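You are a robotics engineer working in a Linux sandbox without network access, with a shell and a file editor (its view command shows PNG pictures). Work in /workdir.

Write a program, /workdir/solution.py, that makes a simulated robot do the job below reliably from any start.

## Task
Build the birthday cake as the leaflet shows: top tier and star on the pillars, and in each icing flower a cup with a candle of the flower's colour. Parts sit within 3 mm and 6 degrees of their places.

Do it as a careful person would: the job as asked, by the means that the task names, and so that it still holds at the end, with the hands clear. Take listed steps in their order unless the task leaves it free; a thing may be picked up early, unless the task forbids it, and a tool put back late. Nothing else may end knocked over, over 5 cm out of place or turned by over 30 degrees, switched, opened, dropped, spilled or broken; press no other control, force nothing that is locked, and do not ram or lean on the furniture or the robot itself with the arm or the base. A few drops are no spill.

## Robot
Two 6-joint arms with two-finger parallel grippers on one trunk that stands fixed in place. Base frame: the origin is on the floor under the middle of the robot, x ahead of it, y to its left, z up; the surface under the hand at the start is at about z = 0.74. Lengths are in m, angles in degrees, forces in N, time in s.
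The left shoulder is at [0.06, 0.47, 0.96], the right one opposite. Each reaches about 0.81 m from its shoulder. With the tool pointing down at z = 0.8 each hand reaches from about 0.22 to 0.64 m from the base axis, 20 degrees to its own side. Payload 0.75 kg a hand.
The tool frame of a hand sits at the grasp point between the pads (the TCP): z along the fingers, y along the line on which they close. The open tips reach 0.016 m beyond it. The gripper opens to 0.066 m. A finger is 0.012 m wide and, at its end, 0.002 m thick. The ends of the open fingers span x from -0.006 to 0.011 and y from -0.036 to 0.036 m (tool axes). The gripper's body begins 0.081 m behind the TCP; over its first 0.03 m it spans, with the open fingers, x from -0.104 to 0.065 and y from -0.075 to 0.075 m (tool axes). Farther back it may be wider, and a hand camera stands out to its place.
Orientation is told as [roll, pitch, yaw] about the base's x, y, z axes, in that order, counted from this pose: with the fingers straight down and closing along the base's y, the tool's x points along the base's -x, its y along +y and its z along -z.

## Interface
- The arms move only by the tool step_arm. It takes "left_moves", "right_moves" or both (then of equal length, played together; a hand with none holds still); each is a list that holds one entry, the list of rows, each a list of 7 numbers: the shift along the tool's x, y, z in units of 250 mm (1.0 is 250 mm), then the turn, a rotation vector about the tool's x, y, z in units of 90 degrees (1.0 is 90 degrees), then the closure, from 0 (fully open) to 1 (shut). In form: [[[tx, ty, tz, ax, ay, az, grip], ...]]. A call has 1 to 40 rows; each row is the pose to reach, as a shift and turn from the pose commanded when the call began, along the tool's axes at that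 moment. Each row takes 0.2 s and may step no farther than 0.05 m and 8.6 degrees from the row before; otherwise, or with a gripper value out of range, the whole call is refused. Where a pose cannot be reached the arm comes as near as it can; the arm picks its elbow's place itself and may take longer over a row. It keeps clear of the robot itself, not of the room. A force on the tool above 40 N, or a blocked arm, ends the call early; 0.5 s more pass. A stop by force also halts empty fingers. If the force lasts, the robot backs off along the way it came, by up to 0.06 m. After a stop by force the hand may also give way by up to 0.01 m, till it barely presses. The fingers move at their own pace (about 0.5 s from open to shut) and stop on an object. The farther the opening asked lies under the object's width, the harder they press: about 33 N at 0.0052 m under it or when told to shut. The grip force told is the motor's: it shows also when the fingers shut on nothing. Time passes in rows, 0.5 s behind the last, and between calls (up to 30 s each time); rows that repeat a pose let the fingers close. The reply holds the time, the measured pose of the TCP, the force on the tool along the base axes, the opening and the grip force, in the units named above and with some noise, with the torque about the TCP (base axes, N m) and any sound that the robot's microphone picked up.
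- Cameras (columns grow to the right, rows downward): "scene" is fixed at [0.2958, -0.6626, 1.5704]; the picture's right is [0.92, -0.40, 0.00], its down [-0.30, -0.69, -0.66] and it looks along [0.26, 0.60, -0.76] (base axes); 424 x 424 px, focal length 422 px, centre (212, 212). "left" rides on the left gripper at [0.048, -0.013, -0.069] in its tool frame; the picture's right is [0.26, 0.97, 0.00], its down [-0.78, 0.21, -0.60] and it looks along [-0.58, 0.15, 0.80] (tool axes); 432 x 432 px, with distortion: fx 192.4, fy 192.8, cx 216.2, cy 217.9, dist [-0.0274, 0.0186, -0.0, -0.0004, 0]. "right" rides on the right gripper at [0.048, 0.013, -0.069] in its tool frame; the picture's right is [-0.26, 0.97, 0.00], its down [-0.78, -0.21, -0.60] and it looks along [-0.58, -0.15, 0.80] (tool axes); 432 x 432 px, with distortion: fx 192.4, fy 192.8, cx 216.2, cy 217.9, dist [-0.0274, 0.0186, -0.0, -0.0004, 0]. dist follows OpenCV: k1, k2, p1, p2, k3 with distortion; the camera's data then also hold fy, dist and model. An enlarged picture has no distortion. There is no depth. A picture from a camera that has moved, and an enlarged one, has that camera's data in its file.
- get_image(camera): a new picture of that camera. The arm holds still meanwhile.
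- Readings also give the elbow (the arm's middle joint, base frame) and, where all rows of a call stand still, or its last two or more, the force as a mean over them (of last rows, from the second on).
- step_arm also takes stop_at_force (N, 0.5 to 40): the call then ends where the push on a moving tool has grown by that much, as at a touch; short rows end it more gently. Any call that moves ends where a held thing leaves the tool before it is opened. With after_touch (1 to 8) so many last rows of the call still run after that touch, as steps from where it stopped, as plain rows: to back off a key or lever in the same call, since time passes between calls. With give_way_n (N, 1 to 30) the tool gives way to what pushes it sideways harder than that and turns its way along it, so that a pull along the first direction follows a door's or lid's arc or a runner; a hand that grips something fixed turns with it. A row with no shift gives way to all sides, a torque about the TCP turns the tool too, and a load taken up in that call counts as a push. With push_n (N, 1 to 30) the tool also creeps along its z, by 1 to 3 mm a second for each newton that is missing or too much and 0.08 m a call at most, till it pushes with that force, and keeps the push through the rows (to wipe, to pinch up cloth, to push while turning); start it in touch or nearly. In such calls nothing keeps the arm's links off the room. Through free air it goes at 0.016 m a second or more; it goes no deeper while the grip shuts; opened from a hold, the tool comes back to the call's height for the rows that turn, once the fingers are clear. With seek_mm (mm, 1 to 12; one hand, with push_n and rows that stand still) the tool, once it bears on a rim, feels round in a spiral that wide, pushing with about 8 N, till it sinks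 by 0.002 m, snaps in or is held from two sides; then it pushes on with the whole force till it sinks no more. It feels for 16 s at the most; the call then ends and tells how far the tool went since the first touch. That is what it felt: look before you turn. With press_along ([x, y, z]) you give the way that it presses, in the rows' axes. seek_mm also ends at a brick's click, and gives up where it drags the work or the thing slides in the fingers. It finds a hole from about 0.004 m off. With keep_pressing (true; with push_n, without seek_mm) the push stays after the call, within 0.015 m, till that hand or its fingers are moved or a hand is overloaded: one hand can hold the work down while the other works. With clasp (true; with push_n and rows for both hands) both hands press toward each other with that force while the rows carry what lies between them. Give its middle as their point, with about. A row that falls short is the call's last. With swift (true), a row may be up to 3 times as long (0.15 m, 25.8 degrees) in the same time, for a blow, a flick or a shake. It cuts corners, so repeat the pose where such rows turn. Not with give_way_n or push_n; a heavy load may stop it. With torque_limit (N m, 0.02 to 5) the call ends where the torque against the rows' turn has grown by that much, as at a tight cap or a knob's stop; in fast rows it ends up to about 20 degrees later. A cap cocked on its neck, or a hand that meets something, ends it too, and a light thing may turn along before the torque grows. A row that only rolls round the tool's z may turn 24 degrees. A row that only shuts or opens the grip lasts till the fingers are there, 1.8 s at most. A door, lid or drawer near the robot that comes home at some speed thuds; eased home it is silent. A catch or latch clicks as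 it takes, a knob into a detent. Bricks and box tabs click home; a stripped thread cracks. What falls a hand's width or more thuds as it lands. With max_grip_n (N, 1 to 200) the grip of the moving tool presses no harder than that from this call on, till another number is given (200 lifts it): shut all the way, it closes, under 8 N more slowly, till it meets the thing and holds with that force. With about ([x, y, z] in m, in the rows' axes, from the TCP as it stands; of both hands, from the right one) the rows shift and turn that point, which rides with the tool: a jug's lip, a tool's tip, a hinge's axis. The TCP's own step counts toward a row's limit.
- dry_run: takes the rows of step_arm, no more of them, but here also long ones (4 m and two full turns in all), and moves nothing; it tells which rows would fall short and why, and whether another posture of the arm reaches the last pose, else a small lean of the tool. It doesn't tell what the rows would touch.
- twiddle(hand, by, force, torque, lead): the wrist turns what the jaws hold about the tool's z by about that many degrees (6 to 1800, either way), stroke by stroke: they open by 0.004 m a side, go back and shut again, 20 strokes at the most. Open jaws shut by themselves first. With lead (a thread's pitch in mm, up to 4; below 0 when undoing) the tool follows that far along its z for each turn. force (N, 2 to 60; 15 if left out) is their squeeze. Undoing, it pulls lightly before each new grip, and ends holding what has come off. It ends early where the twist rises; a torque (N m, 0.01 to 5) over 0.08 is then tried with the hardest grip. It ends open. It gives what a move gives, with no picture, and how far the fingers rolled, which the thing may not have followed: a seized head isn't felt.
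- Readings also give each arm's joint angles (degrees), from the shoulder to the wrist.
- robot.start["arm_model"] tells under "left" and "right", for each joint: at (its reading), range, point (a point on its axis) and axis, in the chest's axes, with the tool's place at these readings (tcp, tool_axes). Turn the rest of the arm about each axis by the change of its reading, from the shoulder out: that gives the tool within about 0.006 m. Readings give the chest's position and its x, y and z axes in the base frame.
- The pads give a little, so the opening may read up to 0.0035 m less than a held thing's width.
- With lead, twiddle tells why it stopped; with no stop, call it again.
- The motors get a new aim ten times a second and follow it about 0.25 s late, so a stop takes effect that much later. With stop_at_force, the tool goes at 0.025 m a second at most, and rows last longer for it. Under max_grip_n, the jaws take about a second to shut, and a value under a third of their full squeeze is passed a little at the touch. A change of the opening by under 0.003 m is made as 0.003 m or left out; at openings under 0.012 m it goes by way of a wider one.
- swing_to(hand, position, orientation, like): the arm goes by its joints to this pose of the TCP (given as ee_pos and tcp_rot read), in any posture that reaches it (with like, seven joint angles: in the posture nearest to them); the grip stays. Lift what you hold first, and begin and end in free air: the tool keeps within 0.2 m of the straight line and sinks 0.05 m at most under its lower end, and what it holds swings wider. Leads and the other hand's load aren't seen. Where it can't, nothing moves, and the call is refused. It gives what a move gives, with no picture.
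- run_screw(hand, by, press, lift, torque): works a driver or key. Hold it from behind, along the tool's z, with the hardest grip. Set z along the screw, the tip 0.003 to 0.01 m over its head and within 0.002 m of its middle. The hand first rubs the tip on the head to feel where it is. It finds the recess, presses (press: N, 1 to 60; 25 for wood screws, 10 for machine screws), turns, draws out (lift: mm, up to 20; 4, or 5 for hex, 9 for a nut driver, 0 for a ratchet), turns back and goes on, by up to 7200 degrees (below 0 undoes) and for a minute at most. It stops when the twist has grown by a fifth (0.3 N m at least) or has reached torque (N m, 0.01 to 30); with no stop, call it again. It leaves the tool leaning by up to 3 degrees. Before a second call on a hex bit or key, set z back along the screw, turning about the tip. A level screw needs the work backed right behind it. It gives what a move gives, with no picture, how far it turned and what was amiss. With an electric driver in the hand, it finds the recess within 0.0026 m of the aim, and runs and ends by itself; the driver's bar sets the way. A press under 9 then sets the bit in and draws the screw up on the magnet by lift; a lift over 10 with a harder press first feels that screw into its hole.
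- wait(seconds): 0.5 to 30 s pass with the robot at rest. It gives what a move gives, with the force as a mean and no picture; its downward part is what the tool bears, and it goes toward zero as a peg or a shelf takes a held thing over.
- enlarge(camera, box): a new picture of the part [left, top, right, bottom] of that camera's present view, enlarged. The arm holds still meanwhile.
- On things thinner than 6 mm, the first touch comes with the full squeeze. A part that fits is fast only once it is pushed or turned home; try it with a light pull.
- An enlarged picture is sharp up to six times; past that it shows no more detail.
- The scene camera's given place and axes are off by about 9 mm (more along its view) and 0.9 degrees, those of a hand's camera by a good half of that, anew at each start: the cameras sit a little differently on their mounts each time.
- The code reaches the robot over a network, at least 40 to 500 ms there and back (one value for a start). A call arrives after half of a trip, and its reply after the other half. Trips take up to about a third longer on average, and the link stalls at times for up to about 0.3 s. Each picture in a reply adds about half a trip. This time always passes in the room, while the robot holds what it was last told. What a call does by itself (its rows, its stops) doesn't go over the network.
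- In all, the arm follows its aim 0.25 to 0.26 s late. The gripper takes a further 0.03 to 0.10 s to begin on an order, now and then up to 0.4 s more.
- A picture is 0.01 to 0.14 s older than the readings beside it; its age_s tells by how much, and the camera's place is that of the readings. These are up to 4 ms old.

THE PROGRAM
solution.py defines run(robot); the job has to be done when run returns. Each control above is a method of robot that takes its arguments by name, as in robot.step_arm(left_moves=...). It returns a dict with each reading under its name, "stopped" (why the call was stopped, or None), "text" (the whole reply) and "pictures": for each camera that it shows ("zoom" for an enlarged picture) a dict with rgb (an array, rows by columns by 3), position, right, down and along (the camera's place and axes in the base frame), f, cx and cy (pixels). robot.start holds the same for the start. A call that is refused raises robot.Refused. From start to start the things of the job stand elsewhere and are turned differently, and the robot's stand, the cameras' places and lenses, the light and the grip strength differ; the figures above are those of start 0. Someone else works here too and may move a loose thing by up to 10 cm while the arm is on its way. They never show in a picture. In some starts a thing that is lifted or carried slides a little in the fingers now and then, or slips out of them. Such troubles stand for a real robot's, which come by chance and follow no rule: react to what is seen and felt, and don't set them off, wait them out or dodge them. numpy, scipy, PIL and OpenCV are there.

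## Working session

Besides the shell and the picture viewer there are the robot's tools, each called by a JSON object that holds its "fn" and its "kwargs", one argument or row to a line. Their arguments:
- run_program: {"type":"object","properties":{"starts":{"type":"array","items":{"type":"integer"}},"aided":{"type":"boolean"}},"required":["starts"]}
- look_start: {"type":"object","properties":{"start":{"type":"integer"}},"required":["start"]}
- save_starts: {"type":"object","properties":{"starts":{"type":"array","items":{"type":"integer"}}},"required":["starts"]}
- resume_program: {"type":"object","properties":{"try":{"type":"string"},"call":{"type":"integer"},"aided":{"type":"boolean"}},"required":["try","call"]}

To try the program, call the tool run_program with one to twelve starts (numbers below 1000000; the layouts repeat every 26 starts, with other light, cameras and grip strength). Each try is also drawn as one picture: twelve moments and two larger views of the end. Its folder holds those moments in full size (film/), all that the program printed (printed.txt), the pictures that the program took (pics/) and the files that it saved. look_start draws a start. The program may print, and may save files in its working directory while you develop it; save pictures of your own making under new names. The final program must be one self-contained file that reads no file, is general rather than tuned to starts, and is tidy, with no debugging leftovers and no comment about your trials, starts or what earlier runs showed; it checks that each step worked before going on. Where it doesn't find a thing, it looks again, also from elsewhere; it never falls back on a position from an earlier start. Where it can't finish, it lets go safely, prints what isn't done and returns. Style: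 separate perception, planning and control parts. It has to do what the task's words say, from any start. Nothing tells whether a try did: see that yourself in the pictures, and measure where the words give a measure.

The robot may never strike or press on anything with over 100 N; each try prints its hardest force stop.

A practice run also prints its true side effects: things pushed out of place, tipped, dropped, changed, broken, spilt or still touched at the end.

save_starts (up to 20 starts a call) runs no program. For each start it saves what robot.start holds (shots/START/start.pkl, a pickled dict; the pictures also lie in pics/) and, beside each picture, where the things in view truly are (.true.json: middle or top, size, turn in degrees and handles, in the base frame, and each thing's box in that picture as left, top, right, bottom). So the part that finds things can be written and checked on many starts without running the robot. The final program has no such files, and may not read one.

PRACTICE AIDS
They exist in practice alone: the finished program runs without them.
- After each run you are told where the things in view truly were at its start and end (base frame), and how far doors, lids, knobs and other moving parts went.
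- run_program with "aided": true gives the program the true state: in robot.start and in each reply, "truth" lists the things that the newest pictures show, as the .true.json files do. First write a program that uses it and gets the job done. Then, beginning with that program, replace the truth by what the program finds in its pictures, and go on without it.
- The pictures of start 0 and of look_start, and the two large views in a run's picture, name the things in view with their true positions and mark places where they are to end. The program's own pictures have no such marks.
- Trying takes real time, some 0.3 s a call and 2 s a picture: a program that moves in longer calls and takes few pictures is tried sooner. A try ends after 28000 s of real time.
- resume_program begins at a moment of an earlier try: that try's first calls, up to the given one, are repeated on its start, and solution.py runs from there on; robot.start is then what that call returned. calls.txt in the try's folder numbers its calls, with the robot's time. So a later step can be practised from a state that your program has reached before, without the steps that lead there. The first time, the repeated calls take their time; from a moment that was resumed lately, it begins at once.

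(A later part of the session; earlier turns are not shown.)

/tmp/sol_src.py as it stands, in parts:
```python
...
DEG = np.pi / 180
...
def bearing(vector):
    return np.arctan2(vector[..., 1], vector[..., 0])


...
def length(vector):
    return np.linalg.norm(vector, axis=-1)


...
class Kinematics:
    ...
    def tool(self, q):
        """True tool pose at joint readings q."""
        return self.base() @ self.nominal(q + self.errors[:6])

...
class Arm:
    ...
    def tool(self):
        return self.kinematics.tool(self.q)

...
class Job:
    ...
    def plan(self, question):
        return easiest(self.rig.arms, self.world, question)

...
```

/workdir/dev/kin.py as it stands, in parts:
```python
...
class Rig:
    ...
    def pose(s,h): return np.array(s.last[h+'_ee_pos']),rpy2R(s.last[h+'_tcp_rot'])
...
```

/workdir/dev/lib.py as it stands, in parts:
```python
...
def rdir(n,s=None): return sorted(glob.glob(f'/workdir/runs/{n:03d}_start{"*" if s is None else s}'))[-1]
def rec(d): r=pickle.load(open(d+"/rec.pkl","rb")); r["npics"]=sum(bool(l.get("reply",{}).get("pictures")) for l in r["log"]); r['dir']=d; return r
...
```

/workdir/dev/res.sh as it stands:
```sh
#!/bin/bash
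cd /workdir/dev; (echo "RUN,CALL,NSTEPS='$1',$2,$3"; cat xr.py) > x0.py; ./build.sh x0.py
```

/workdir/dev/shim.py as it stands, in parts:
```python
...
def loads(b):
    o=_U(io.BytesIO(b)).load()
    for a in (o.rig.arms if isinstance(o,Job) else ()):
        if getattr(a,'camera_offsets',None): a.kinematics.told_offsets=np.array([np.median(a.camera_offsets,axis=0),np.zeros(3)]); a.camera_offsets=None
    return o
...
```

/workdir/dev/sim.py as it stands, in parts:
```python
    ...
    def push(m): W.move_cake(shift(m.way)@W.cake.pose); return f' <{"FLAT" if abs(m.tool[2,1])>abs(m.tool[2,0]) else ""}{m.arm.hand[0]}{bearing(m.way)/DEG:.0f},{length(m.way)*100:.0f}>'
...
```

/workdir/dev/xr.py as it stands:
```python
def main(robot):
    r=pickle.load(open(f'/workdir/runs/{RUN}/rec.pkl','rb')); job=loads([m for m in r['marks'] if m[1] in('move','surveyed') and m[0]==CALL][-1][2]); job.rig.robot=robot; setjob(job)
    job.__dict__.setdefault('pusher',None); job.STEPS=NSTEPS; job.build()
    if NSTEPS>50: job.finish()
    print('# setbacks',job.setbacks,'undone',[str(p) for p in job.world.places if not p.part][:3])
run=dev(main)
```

```bash
cd /workdir/dev; python3 - <<'E'
from lib import *
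r=rec(rdir(70,191)); print([(m[0],m[1]) for m in r['marks']][-8:])
job=loads([m for m in r['marks'] if m[0]==1703 and m[1]=='move'][0][2]); W=job.world
print(W.cake.pose[:3,3],W.cake_home,bearing(W.cake_home-W.cake.pose[:3,3])/DEG)
m=job.plan(lambda p:p.push(W.cake_home,.09)); print(m.arm.hand,bearing(m.way)/DEG,length(m.way),m.tool[2,:2])
E
./res.sh 070_start191 1703 60
```

```text
[(1686, 'view'), (1686, 'view'), (1703, 'view'), (1703, 'view'), (1703, 'view'), (1703, 'view'), (1703, 'move'), (1746, 'view')]
[ 0.481 -0.021  0.822] [ 0.594 -0.038  0.822] -8.840517251797232
right -10.000000000000002 0.09 [0.423 0.   ]
```

{"fn": "resume_program", "kwargs": {
  "try": "070_start191",
  "call": 1703
}}

```text
start 191: the program ran to its end; ended at 2625 s after 47 calls; force stops 0; side effects: none; picture: runs/086_start191/film.png
truly, at the start (base frame, m): iced birthday cake middle [0.588, -0.034, 0.781], turned 179.0 degrees; spiked pillar middle [0.525, -0.284, 0.789], turned -94.0 degrees; spiked pillar middle [0.585, -0.288, 0.789], turned -94.0 degrees; spiked pillar middle [0.581, -0.343, 0.789], turned -94.0 degrees; separator plate middle [0.698, -0.326, 0.774], turned -94.0 degrees; small top tier middle [0.571, -0.42, 0.784], turned -94.0 degrees; gold star topper middle [0.721, -0.428, 0.774], turned -94.0 degrees; candle cup middle [0.436, 0.124, 0.747], turned -161.0 degrees; candle cup middle [0.413, 0.139, 0.755], turned 73.0 degrees; candle cup middle [0.407, 0.289, 0.755], turned 71.0 degrees; candle cup middle [0.504, 0.381, 0.747], turned 71.0 degrees; candle cup middle [0.391, 0.282, 0.747], turned 54.0 degrees
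truly, at the end (base frame, m): iced birthday cake middle [0.56, -0.027, 0.781], turned -179.0 degrees; spiked pillar middle [0.585, 0.0, 0.832], turned -14.0 degrees; spiked pillar middle [0.534, -0.002, 0.832], turned -29.0 degrees; spiked pillar middle [0.586, -0.052, 0.832], turned 77.0 degrees; spiked pillar middle [0.535, -0.053, 0.832], turned 49.0 degrees; separator plate middle [0.56, -0.027, 0.886], turned -88.0 degrees; small top tier middle [0.559, -0.026, 0.9], turned 148.0 degrees; gold star topper middle [0.561, -0.027, 0.938], turned 0.0 degrees; candle cup middle [0.528, -0.084, 0.821], turned -27.0 degrees; pink striped candle middle [0.494, -0.028, 0.855], turned 2.0 degrees; candle cup middle [0.625, -0.025, 0.821], turned -120.0 degrees; blue striped candle middle [0.529, -0.084, 0.855], turned -130.0 degrees; candle cup middle [0.594, -0.083, 0.821], turned -29.0 degrees; yellow striped candle middle [0.526, 0.029, 0.855], turned 110.0 degrees; candle cup middle [0.526, 0.029, 0.821], turned 0.0 degrees; pink striped candle middle [0.625, -0.025, 0.855], turned -179.0 degrees
# setbacks 10 undone []

calls 47 pics 5 sim 2625 real 94 in calls 74
```

```bash
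cd /workdir; cp -r src dev/src_v12; python3 dev/final.py /workdir/solution.py; wc solution.py; cat dev/final.py; sed -n 1,420p solution.py
```

```text
unused local outlines {'eye'}
attrs never read set()
undefined set()
long lines [] lines 2992
  2992  18379 152604 solution.py
"""builds the final file: src without LOG / CHECKPOINT statements"""
import ast,glob,sys,re
src=''.join(open(f).read() for f in sorted(glob.glob('/workdir/src/[a-z]_*.py')))
tree=ast.parse(src); drop=set()
def islog(n): return isinstance(n,ast.Expr) and isinstance(n.value,ast.Call) and getattr(n.value.func,'id','') in('LOG','CHECKPOINT')
for n in ast.walk(tree):
    if islog(n): drop|=set(range(n.lineno,n.end_lineno+1))
    if isinstance(n,(ast.For,ast.If)) and all(islog(b) for b in n.body) and not n.orelse: drop|=set(range(n.lineno,n.end_lineno+1))
out=''.join(l for i,l in enumerate(src.splitlines(True),1) if i not in drop)
tree=ast.parse(out)
assert 'LOG' not in out and 'CHECKPOINT' not in out, [l for l in out.split('\n') if 'LOG' in l or 'CHECKPOINT' in l]
# unused names
import collections
names=collections.Counter(re.findall(r'[A-Za-z_][A-Za-z_0-9]*',out))
for n in ast.walk(tree):
    if isinstance(n,(ast.FunctionDef,ast.ClassDef)) and names[n.name]<2 and not n.name.startswith('__') and n.name!='run': print('unused def',n.name)
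    if isinstance(n,ast.FunctionDef):
        st={m.id for m in ast.walk(n) if isinstance(m,ast.Name) and isinstance(m.ctx,ast.Store)}|{a.arg for a in n.args.args}
        ld={m.id for m in ast.walk(n) if isinstance(m,ast.Name) and isinstance(m.ctx,ast.Load)}
        u=st-ld-{'_','self'}
        if u: print('unused local',n.name,u)
for n in tree.body:
    if isinstance(n,ast.Assign):
        for m in ast.walk(n):
            if isinstance(m,ast.Name) and isinstance(m.ctx,ast.Store) and names[m.id]<2: print('unused const',m.id)
    if isinstance(n,(ast.Import,ast.ImportFrom)):
        for a in n.names:
            if names[a.asname or a.name]<2: print('unused import',a.name)
stored={m.attr for m in ast.walk(tree) if isinstance(m,ast.Attribute) and isinstance(m.ctx,ast.Store)}
loaded={m.attr for m in ast.walk(tree) if isinstance(m,ast.Attribute) and isinstance(m.ctx,ast.Load)}
print('attrs never read',stored-loaded)
# undefined names
import builtins
defined=set(dir(builtins))|{m.id for m in ast.walk(tree) if isinstance(m,ast.Name) and isinstance(m.ctx,ast.Store)}|{m.name for m in ast.walk(tree) if isinstance(m,(ast.FunctionDef,ast.ClassDef,ast.ExceptHandler))}|{m.arg for m in ast.walk(tree) if isinstance(m,ast.arg)}|{a.asname or a.name for n in tree.body if isinstance(n,(ast.Import,ast.ImportFrom)) for a in n.names}
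print('undefined',{m.id for m in ast.walk(tree) if isinstance(m,ast.Name)}-defined)
print('long lines',[i for i,l in enumerate(out.split('\n'),1) if len(l)>120], 'lines',out.count('\n'))
open(sys.argv[1] if len(sys.argv)>1 else '/workdir/dev/final_out.py','w').write(out)
"""Builds the birthday cake of the leaflet with two arms and their hand cameras.

Sections: geometry, models of the things, perception, planning, control, the job.
Lengths are in metres and angles in radians; a pose is a 4 x 4 matrix.
"""
import contextlib
import functools
import itertools

import cv2
import numpy as np
from scipy.optimize import least_squares
from scipy.spatial.transform import Rotation

MM = 1e-3
DEG = np.pi / 180
X, Y, Z = np.eye(3)
HANDS = ("left", "right")


class Trouble(Exception):
    """A step did not work; the caller may try it another way."""


# ======================================================================================
# Geometry
# ======================================================================================

def make_pose(rotation=np.eye(3), position=(0.0, 0.0, 0.0)):
    rotation, position = np.asarray(rotation), np.asarray(position)
    pose = np.zeros(np.broadcast_shapes(rotation.shape[:-2], position.shape[:-1]) + (4, 4))
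    pose[..., :3, :3], pose[..., :3, 3], pose[..., 3, 3] = rotation, position, 1.0
    return pose


def shift(offset):
    return make_pose(position=offset)


def turn(axis, angle):
    """The pose turned by an angle (or by each of many) about a unit axis."""
    angle = np.asarray(angle, float)[..., None, None]
    cross = np.cross(np.eye(3), axis)
    return make_pose(np.eye(3) + np.sin(angle) * cross + (1 - np.cos(angle)) * (cross @ cross))


def twist(six):
    """The pose given by a shift and a rotation vector."""
    return make_pose(Rotation.from_rotvec(six[..., 3:]).as_matrix(), six[..., :3])


def inverse(pose):
    back = np.swapaxes(pose[..., :3, :3], -1, -2)
    return make_pose(back, -(back @ pose[..., :3, 3:])[..., 0])


def apply(pose, points):
    """Points of a pose's frame in the outer frame; many poses give one set each."""
    points = np.asarray(points, float)
    if points.ndim == 1:
        return pose[..., :3, :3] @ points + pose[..., :3, 3]
    return points @ np.swapaxes(pose[..., :3, :3], -1, -2) + pose[..., None, :3, 3]


def difference(pose, base):
    """Shift and rotation vector, in the outer axes, that lead from base to pose."""
    spin = pose[..., :3, :3] @ np.swapaxes(base[..., :3, :3], -1, -2)
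    return np.concatenate([pose[..., :3, 3] - base[..., :3, 3],
                           Rotation.from_matrix(spin).as_rotvec()], -1)


def nudged(pose, six, pivot=None):
    """The pose shifted, and turned about a pivot (its origin if none), in the outer axes."""
    pivot = pose[:3, 3] if pivot is None else pivot
    return shift(pivot) @ twist(np.asarray(six, float)) @ shift(-pivot) @ pose


def planar(x, y, z, yaw):
    return shift(np.stack(np.broadcast_arrays(x, y, z), -1)) @ turn(Z, yaw)


def yaw_of(pose):
    return np.arctan2(pose[..., 1, 0], pose[..., 0, 0])


def bearing(vector):
    return np.arctan2(vector[..., 1], vector[..., 0])


def wrap(angle, period=2 * np.pi):
    return (angle + period / 2) % period - period / 2


def length(vector):
    return np.linalg.norm(vector, axis=-1)


def unit(vector):
    return vector / np.maximum(length(vector), 1e-12)[..., None]


def lean_of(pose):
    """Angle between a pose's z axis and the vertical."""
    return np.arccos(np.clip(pose[..., 2, 2], -1, 1))


def first_answer(answers):
    """The first of the answers that is not empty, or None."""
    return next(filter(None, answers), None)


def combinations(*ranges):
    """Every combination of the given values, as one flat array for each."""
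    return [a.ravel() for a in np.meshgrid(*ranges, indexing="ij")]


TOOL_DOWN = make_pose(np.diag([-1.0, 1.0, -1.0]))


def tool_attitude(heading, tilt, spin=0.0):
    """The tool pointing down, tilted towards a heading, then spun about its own axis."""
    return turn(Z, heading) @ turn(Y, -np.asarray(tilt)) @ TOOL_DOWN @ turn(Z, spin)


class Kinematics:
    """One arm: its nominal chain, and the errors by which the true arm differs from it."""

    UPPER_ARM = np.array([0.05955, 0.0, 0.3])
    FOREARM, WRIST_TO_TCP = 0.3, 0.1998
    LOW = np.array([-170, -95, 20, -150, 12, -170]) * DEG
    HIGH = np.array([170, 69, 170, 150, 122, 170]) * DEG
    # Expected size of the errors: joint offsets, pose of the arm's base, pose of the camera.
    SPREAD = np.r_[[2 * DEG] * 6, [3 * MM] * 3, [0.4 * DEG] * 3, [3.5 * MM] * 2, 7 * MM, [0.5 * DEG] * 3]

    def __init__(self, hand):
        side = 1 if hand == "left" else -1
        self.signs = np.array([-side, 1, 1, -side, 1, -side])
        self.shoulder = np.array([0.06, 0.47 * side, 0.96])
        axes = [[0.2555 * side, -0.7756, -0.5773], [0.9668, 0.2048 * side, 0.1527 * side],
                [0.0, -0.5971, 0.8021]]
        self.mount = make_pose(Rotation.from_matrix(axes).as_matrix(),
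                               [0.0478, -0.0127 * side, -0.0694])
        self.errors = np.zeros(18)
        self.told_offsets = np.zeros((2, 3))    # of the camera's told place, in the base's and in the tool's axes

    def links(self, q):
        """Nominal elbow point, wrist point and tool pose at joint readings q."""
        q = np.moveaxis(np.asarray(q), -1, 0)
        elbow = shift(self.shoulder) @ turn(Z, q[0]) @ turn(Y, q[1]) @ shift(self.UPPER_ARM)
        wrist = elbow @ turn(Y, q[2]) @ shift(self.FOREARM * Z)
        tool = wrist @ turn(Z, q[3]) @ turn(Y, q[4]) @ turn(Z, q[5]) @ shift(self.WRIST_TO_TCP * Z)
        return elbow[..., :3, 3], wrist[..., :3, 3], tool

    def nominal(self, q):
        return self.links(q)[2]

    def nominal_joints(self, tool):
        """Joint readings for nominal tool poses; NaN beyond the arm's length."""
        wrist = apply(tool, -self.WRIST_TO_TCP * Z) - self.shoulder
        upper, offset = length(self.UPPER_ARM), np.arctan2(self.UPPER_ARM[0], self.UPPER_ARM[2])
        cosine = (length(wrist) ** 2 - upper ** 2 - self.FOREARM ** 2) / (2 * upper * self.FOREARM)
        bend = np.arccos(np.where(np.abs(cosine) <= 1, cosine, np.nan))
        pitch = (np.arctan2(length(wrist[..., :2]), wrist[..., 2])
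                 - np.arctan2(self.FOREARM * np.sin(bend), upper + self.FOREARM * np.cos(bend)))
        rest = turn(Y, -pitch - bend) @ turn(Z, -bearing(wrist)) @ tool
        return np.stack([bearing(wrist), pitch - offset, bend + offset, bearing(rest[..., :3, 2]),
                         lean_of(rest), np.arctan2(rest[..., 2, 1], -rest[..., 2, 0])], -1)

    def base(self):
        return shift(self.shoulder) @ twist(self.errors[6:12]) @ shift(-self.shoulder)

    def tool(self, q):
        """True tool pose at joint readings q."""
        return self.base() @ self.nominal(q + self.errors[:6])

    def eye(self):
        """True pose of the camera in the tool frame."""
        return self.mount @ twist(self.errors[12:])

    def joints(self, tool):
        """Joint readings that give true tool poses; NaN outside the working ranges."""
        q = self.nominal_joints(inverse(self.base()) @ tool) - self.errors[:6]
        return np.where(self.allows(q)[..., None], q, np.nan)

    def learn_told_places(self, q, told):
        """Finds how the told poses of the camera lie beside those that follow from joint readings."""
        tools = self.nominal(q)
        rows = np.vstack([np.c_[np.eye(3), tool[:3, :3]] for tool in tools])
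        off = (told - tools @ self.mount)[:, :3, 3].ravel()
        self.told_offsets = np.linalg.solve(rows.T @ rows + np.diag([0.1] * 3 + [0.01] * 3), rows.T @ off).reshape(2, 3)

    def joints_at(self, told):
        """Joint readings at the time of a picture, from the pose that it is told with."""
        in_base, on_tool = shift(-self.told_offsets)
        return self.nominal_joints(in_base @ told @ inverse(self.mount) @ on_tool)

    def allows(self, q):
        housing_at_forearm = (q[..., 4] > 98 * DEG) & (np.abs(q[..., 5]) > 105 * DEG)
        return ((q >= self.LOW) & (q <= self.HIGH)).all(-1) & ~housing_at_forearm

    def friction(self, q):
        """Lower and upper edge of the band in which each joint rests beside its aim."""
        elbow, wrist, tool = self.links(q)
        outward, forearm = apply(turn(Z, q[..., 0]), X), unit(wrist - elbow)
        weight = ((7.4 * (elbow - self.shoulder) + 12.3 * (wrist - self.shoulder)) * outward).sum(-1)
        per_weight = np.multiply.outer(weight, [0, 1, 0, 0, 0, 0])
        roll = np.multiply.outer(np.cross(forearm, tool[..., :3, 2])[..., 2], [0, 0, 0, -0.4, 0, 0])
        middle = np.array([0, 0.17, 0.28, 0, 0.03, 0]) + 0.17 * per_weight + roll
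        half = np.array([0.13, 0.25, 0.45, 0.17, 0.25, 0.2]) + 0.12 * per_weight
        return np.stack([middle - half, middle + half]) * DEG

    def read(self, angles, tool):
        """Joints from a reading: the told angles, sharpened by the told pose of the tool."""
        q = np.radians(np.array(angles)[[0, 1, 3, 4, 5, 6]]) * self.signs
        around = self.nominal(q + np.vstack([np.zeros(6), np.eye(6) * 1e-5]))
        scale = np.repeat([1 / 0.08e-3, 1 / 0.6e-3], 3)
        system = np.vstack([(difference(around[1:], around[0]) / 1e-5 * scale).T, np.eye(6) / 0.6e-3])
        wanted = np.r_[difference(tool, around[0]) * scale, np.zeros(6)]
        return q + np.linalg.lstsq(system, wanted, rcond=None)[0]


# ======================================================================================
# Models of the things (dimensions are written in millimetres)
# ======================================================================================

TABLE_Z, BOARD_TOP, CAKE_TOP = 0.74, 0.76, 0.822
FOIL_RADIUS = 0.105
FLOWER_COLOURS = ("pink", "blue", "yellow") * 2
FLOWERS = apply(turn(Z, np.arange(6) * 60 * DEG), 66 * MM * X)
PILLAR_HOLES = np.array([[26, 26, 0], [-26, 26, 0], [-26, -26, 0], [26, -26, 0]]) * MM


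class Section:
    """Signed distance to a plane polygon, from a table."""

    def __init__(self, polygon):
        self.cell = max(0.1 * MM, np.ptp(polygon, axis=0).max() / 700)
        self.low, self.high = polygon.min(0) - 15 * MM, polygon.max(0) + 15 * MM
        mask = np.zeros(((self.high - self.low) / self.cell).astype(int)[::-1] + 2, np.uint8)
        cv2.fillPoly(mask, [np.rint((polygon - self.low) / self.cell).astype(np.int32)], 1)
        outside, inside = (cv2.distanceTransform(m, cv2.DIST_L2, 5) for m in (1 - mask, mask))
        self.table = (outside - np.maximum(inside - 1, 0)) * self.cell

    def __call__(self, a, b):
        a_in, b_in = np.clip(a, self.low[0], self.high[0]), np.clip(b, self.low[1], self.high[1])
        cells = [((v - low) / self.cell + 0.5).astype(int) for v, low in zip((a_in, b_in), self.low)]
        return self.table[cells[1], cells[0]] + np.hypot(a - a_in, b - b_in)


def sampled(curve, spacing):
    """Evenly spaced points of a polyline, with its direction at each."""
    run = np.r_[0, np.cumsum(length(np.diff(curve, axis=0)))]
    count = max(1, int(round(run[-1] / spacing)))
    at = (np.arange(count) + 0.5) * run[-1] / count
    piece = np.searchsorted(run, at) - 1
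    along = unit(curve[piece + 1] - curve[piece])
    return curve[piece] + along * (at - run[piece])[:, None], along


def circle(radius, centre=(0.0, 0.0, 0.0)):
    return apply(turn(Z, np.linspace(0, 2 * np.pi, 73)), radius * X) + centre


def rosette(lobes, distance, radius, phase=0.0):
    """Closed outline of a ring of overlapping discs."""
    angle = np.linspace(0, 2 * np.pi, lobes * 12 + 1)
    off = wrap(angle, 2 * np.pi / lobes)
    reach = distance * np.cos(off) + np.sqrt(radius ** 2 - (distance * np.sin(off)) ** 2)
    return apply(turn(Z, angle + phase), X) * reach[:, None]


class Lathe:
    """A solid of revolution about z. Profile rows: radius, height, and 1 where an edge shows."""

    def __init__(self, profile):
        self.profile = np.array(profile, float)[:, :2] * MM
        self.curves = [circle(r, z * Z) for (r, z), row in zip(self.profile, profile) if row[2]]
        self.section = Section(np.vstack([self.profile, self.profile[::-1] * [-1, 1]]))
        self.corners = np.vstack([circle(r, z * Z)[::3] for r, z in self.profile])

    def distance(self, points):
        return self.section(np.hypot(points[..., 0], points[..., 1]), points[..., 2])

    def outlines(self, eye):
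        """The lines along which the curved faces turn away from an eye."""
        lines = []
        for (r0, z0), (r1, z1) in zip(self.profile, self.profile[1:]):
            if z1 - z0 > 1.5 * MM:
                cosine = (r0 + (r1 - r0) * (eye[2] - z0) / (z1 - z0)) / (length(eye[:2]) + 1e-9)
                if abs(cosine) < 0.9:
                    for angle in bearing(eye) + np.arccos(cosine) * np.array([-1, 1]):
                        out = np.array([np.cos(angle), np.sin(angle), 0])
                        lines.append(np.array([r0 * out + z0 * Z, r1 * out + z1 * Z]))
        return lines


class Prism:
    """A polygon in the xy plane of a frame, drawn out along its z from low to high."""

    def __init__(self, polygon, low, high, frame=np.eye(4)):
        polygon, self.low, self.high = np.array(polygon, float) * MM, low * MM, high * MM
        self.section, self.inward = Section(polygon), inverse(frame)
        ring = np.c_[np.vstack([polygon, polygon[:1]]), np.zeros(len(polygon) + 1)]
        faces = [apply(frame, ring + z * Z) for z in (self.low, self.high)]
        self.curves = faces + ([np.array(p) for p in zip(*faces)][1:] if len(polygon) < 12 else [])
        self.corners = np.vstack(faces)

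    def distance(self, points):
        p = apply(self.inward, points)
        across = self.section(p[..., 0], p[..., 1])
        along = np.maximum(self.low - p[..., 2], p[..., 2] - self.high)
        return (np.hypot(np.maximum(across, 0), np.maximum(along, 0))
                + np.minimum(np.maximum(across, along), 0))

    def outlines(self, eye):
        return []


class Shape:
    """Solids that make up a thing, and the curves that show on it as edges in a picture."""

    def __init__(self, solids, spacing, marks=(), marks_only=False):
        self.solids, self.spacing, self.marks_only = solids, spacing * MM, marks_only
        curves = list(marks) + [c for s in solids for c in s.curves if not marks_only]
        self.fixed_edges = [sampled(c, self.spacing) for c in curves]
        self.corners = np.vstack([s.corners for s in solids])
        self.centre = (self.corners.min(0) + self.corners.max(0)) / 2
        self.radius = length(self.corners - self.centre).max()

    def distance(self, points):
        return np.min([s.distance(points) for s in self.solids], axis=0)

    def core(self):
        """Balls that fill the shape along its z axis: their centres and radii."""
        low, high = self.corners[:, 2].min(), self.corners[:, 2].max()
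        centres = np.outer(np.linspace(low, high, int((high - low) / 0.008) + 2), Z)
        return centres, np.maximum(-self.distance(centres), 0)

    def edges(self, eye):
        """Points on the edges and their directions, for an eye given in the shape's frame."""
        lines = [] if self.marks_only else [l for s in self.solids for l in s.outlines(eye)]
        edges = self.fixed_edges + [sampled(l, self.spacing / 1.5) for l in lines]
        return np.vstack([e[0] for e in edges]), np.vstack([e[1] for e in edges])


UPRIGHT = turn(X, np.pi / 2)    # a prism's polygon in the xz plane

# A part's origin is the point of its axis that comes to lie on the surface that bears it.
CAKE = Shape(
    [Lathe([(0, -82, 0), (105, -82, 0), (105, -70, 0), (92, -70, 0), (92, -35, 0), (87, -33, 0),
            (87, 4, 0), (81, 4, 0), (79, 0, 0), (0, 0, 0)])], 2.0,
    [rosette(6, 7.4 * MM, 5.5 * MM) + f for f in FLOWERS] + [circle(2.3 * MM, f) for f in FLOWERS]
    + [circle(4.2 * MM, h) for h in PILLAR_HOLES], marks_only=True)
ICING = Shape([Lathe([(0, -82, 0), (96, -82, 0), (96, -33, 0), (91, -31, 0), (91, 6, 0), (0, 6, 0)])], 2.0)
PILLAR = Shape([Lathe([
    (0, -36, 0), (1.5, -36, 0), (3.8, -30, 0), (3.8, 0, 0), (10, 0, 1), (10, 3, 1), (7, 6, 1), (7, 44, 0),
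    (9, 47, 0), (9, 50, 1), (3.5, 50, 1), (3.5, 54, 0), (2, 57, 1), (0, 57, 0)])], 1.5)
CUP = Shape([Lathe([
    (0, -15.6, 0), (0.7, -15.4, 1), (2, -12, 0), (2, 0, 0), (6, 0, 1), (7, 1, 0), (7, 12, 0), (8, 14.5, 0),
    (8, 15, 1), (5.8, 15, 1), (3.3, 12.5, 1), (3.3, 3, 0), (0, 3, 0)])], 1.0)
CANDLE = Shape([Lathe([
    (0, 0, 0), (3, 0, 1), (3, 56, 0), (1, 60, 1), (0.4, 60, 0), (0.4, 65, 0), (0, 65, 0)])], 1.2)
PLATE = Shape(
    [Prism(rosette(16, 34.5, 14.5)[:-1, :2], 0, 3.5),
     Lathe([(0, 3.5, 0), (6, 3.5, 1), (6, 24.5, 0), (3.5, 28.5, 1), (0, 28.5, 0)])], 2.0,
    [circle(4.5 * MM, h + 3.5 * MM * Z) for h in PILLAR_HOLES])
TIER = Shape([Lathe([
    (0, 0, 0), (29, 0, 0), (29.3, 2.2, 1), (29.3, 12, 1), (29, 12, 0), (29, 46, 1), (28.3, 46, 0), (28.6, 47.2, 0),
    (28, 48.5, 0), (26.3, 49.2, 0), (24.6, 48.5, 0), (24, 47.2, 0), (24.3, 46, 0), (2.3, 46, 1), (2.3, 30, 0),
    (0, 30, 0)])], 2.0)
STAR = Shape(
    [Prism([(r * np.sin(k * np.pi / 5), 27 + r * np.cos(k * np.pi / 5))
            for k, r in enumerate([19.7, 8.6] * 5)], -2.5, 2.5, UPRIGHT),
     Lathe([(0, -15, 0), (1, -15, 0), (2, -11, 0), (2, 19, 0), (0, 19, 0)])], 1.2)
BOARD = Shape([Prism([(-110, -140), (110, -140), (110, 140), (-110, 140)], -20, 0)], 5.0)
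LEAFLET = Shape([Prism([(-96.5, 0), (96.5, 0), (0, 265)], -210, 210, UPRIGHT)], 8.0)


class Finger:
    """A tapered finger in the tool frame, with its pad in the plane y = 0 and its back at +y."""

    HEIGHTS = np.array([-71, -45, -30, -20, 0, 16]) * MM
    X_LOW = np.array([-23, -27, -20, -15.5, -6.5, 0]) * MM
    X_HIGH = np.array([23, 29, 21, 18.5, 12.5, 8.5]) * MM
    THICKNESS = np.array([32, 28, 22, 17.5, 8, 2]) * MM
    curves = ()

    def __init__(self):
        heights = np.r_[16:-9:-3, -13:-72:-5] * MM
        self.corners = np.vstack([self.section(z) for z in heights])

    def section(self, z):
        """Points round the finger at a height."""
        low, high, thickness = self.limits(z)
        faces = [[x, y, z] for x in np.linspace(low, high, 4 if z > -0.02 else 7) for y in (0, thickness)]
        flanks = [[x, y, z] for x in (low, high) for y in np.linspace(0, thickness, int(thickness / 0.008) + 2)[1:-1]]
        return np.array(faces + flanks)

    def limits(self, z):
        return [np.interp(z, self.HEIGHTS, v) for v in (self.X_LOW, self.X_HIGH, self.THICKNESS)]

    def distance(self, points):
        x, y, z = np.moveaxis(points, -1, 0)
        low, high, thickness = self.limits(z)
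        bevel = 0.45 * (x - self.X_HIGH[-1]) - 0.9 * y
        return np.max([low - x, x - high, -y, y - thickness, bevel,
                       z - self.HEIGHTS[-1], self.HEIGHTS[0] - z], axis=0)


class Box:
    curves = ()

    def __init__(self, *spans):
        self.low, self.high = np.array(spans, float).T * MM
        rulers = [np.linspace(a, b, min(12, int((b - a) / 0.016) + 2)) for a, b in zip(self.low, self.high)]
        points = np.stack(combinations(*rulers), -1)
        self.corners = points[self.distance(points) > -1e-6]

    def distance(self, points):
```

```bash
cd /workdir; grep -n -i -E "trial|\bstarts?\b [0-9]|earlier run|debug|todo|layout|truth|open\(|pickle|print\(" solution.py | cut -c1-170; echo; grep -n "#" solution.py | grep -v "=====" | sed 's/.*#/#/' | cut -c1-130; python3 -c "
import importlib.util as u; s=u.spec_from_file_location('s','/workdir/solution.py'); m=u.module_from_spec(s); s.loader.exec_module(m); print(m.run)"
```

```text
1053:    def footprint(self, things):
1146:    on_board = mosaic.footprint(world.named("board"))
2270:    def open(self, arm, opening):
2347:    def has_room_to_open(self, arm, opening):
2350:    def open(self, arm, opening):
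2352:        if not self.has_room_to_open(arm, opening):
2354:        self.rig.open(arm, opening)
2380:                if arm.closure == 1 and not arm.load and self.has_room_to_open(arm, FULL_OPENING):
2381:                    self.rig.open(arm, FULL_OPENING)
2426:            self.rig.open(arm, FULL_OPENING)
2471:        self.pilot.open(arm, FULL_OPENING)
2696:        self.pilot.open(arm, grip.opening)
2733:        rig.open(taker, taking.grip.opening)
2736:        rig.open(leaving, (giving if taken else taking).grip.opening)
2746:        self.rig.open(taker, taking.grip.opening)
2760:        self.rig.open(arm, opening)
2868:        print(f"Setback: {trouble}.")
2986:        print(f"Not done: {', '.join(undone)}." if undone else "The cake is built.")

# Geometry
# Expected size of the errors: joint offsets, pose of the arm's base, pose of the camera.
# of the camera's told place, in the base's and in the tool's axes
# Models of the things (dimensions are written in millimetres)
# a prism's polygon in the xz plane
# A part's origin is the point of its axis that comes to lie on the surface that bears it.
# room for all but the leaflet
# for that, behind the cake
# for a cake that has been moved
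# the middle of the pads, beside the TCP
# the pads give a little
# look: a colour, and points of it
# how far it is in when it sits
# how high the hand comes and goes
# of what shows when it sits
# what goes in first
# in a board's hole; on a surface
# only to lay it elsewhere
# equal turns; 0 for a round part
# far, once it is laid down
# how often it would not come out of its hole
# tool poses at which some work has failed
# room that may hold the leaflet, till that is found
# the leaflet's steps, in its order
# Perception: pictures, and fitting models to their edges
# gains that take out the camera's colour cast
# Perception: finding things by their colours, and calibrating the arms on the cake
# logarithm of the table's colour, without a cast
# burnt-out channels
# Planning: room for the arm, ways through the air, viewpoints and grasps
# these may reach in between the hand's points
# the robot keeps clear of itself by its own reckoning
# Planning: how a part is taken and put, and how the cake is brought within reach
# not towards the table's edge
# the fingertips may graze the surface that a part rests on
# in a hand-over, a hand comes and goes along its fingers
# the fingers come down and go up this far from the foil
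# to the robot that the cake may come
# where it is easiest for both arms
# ---- Transfers
# ---- Pushes
# leave room for the fingers to push it away from a board again
# a fingertip that lies flat can get under the foil's rim
# Control: the arms with their soft, sticking joints, and their cameras
# of each joint to a push on the cake, per metre of lever
# a held part, and its pose in the tool frame
# how it is held
# how far the fingertips end above where they are reckoned to be
# The job: getting about, and looking for things
# the tool pose of the latest fine work
# room that the hands keep out of for the time being
# The job: handling the parts and the cake
# since the held part was taken; passes from hand to hand
# the arm that has pushed the cake since it was last seen
<function run at 0x7f09642413a0>
```

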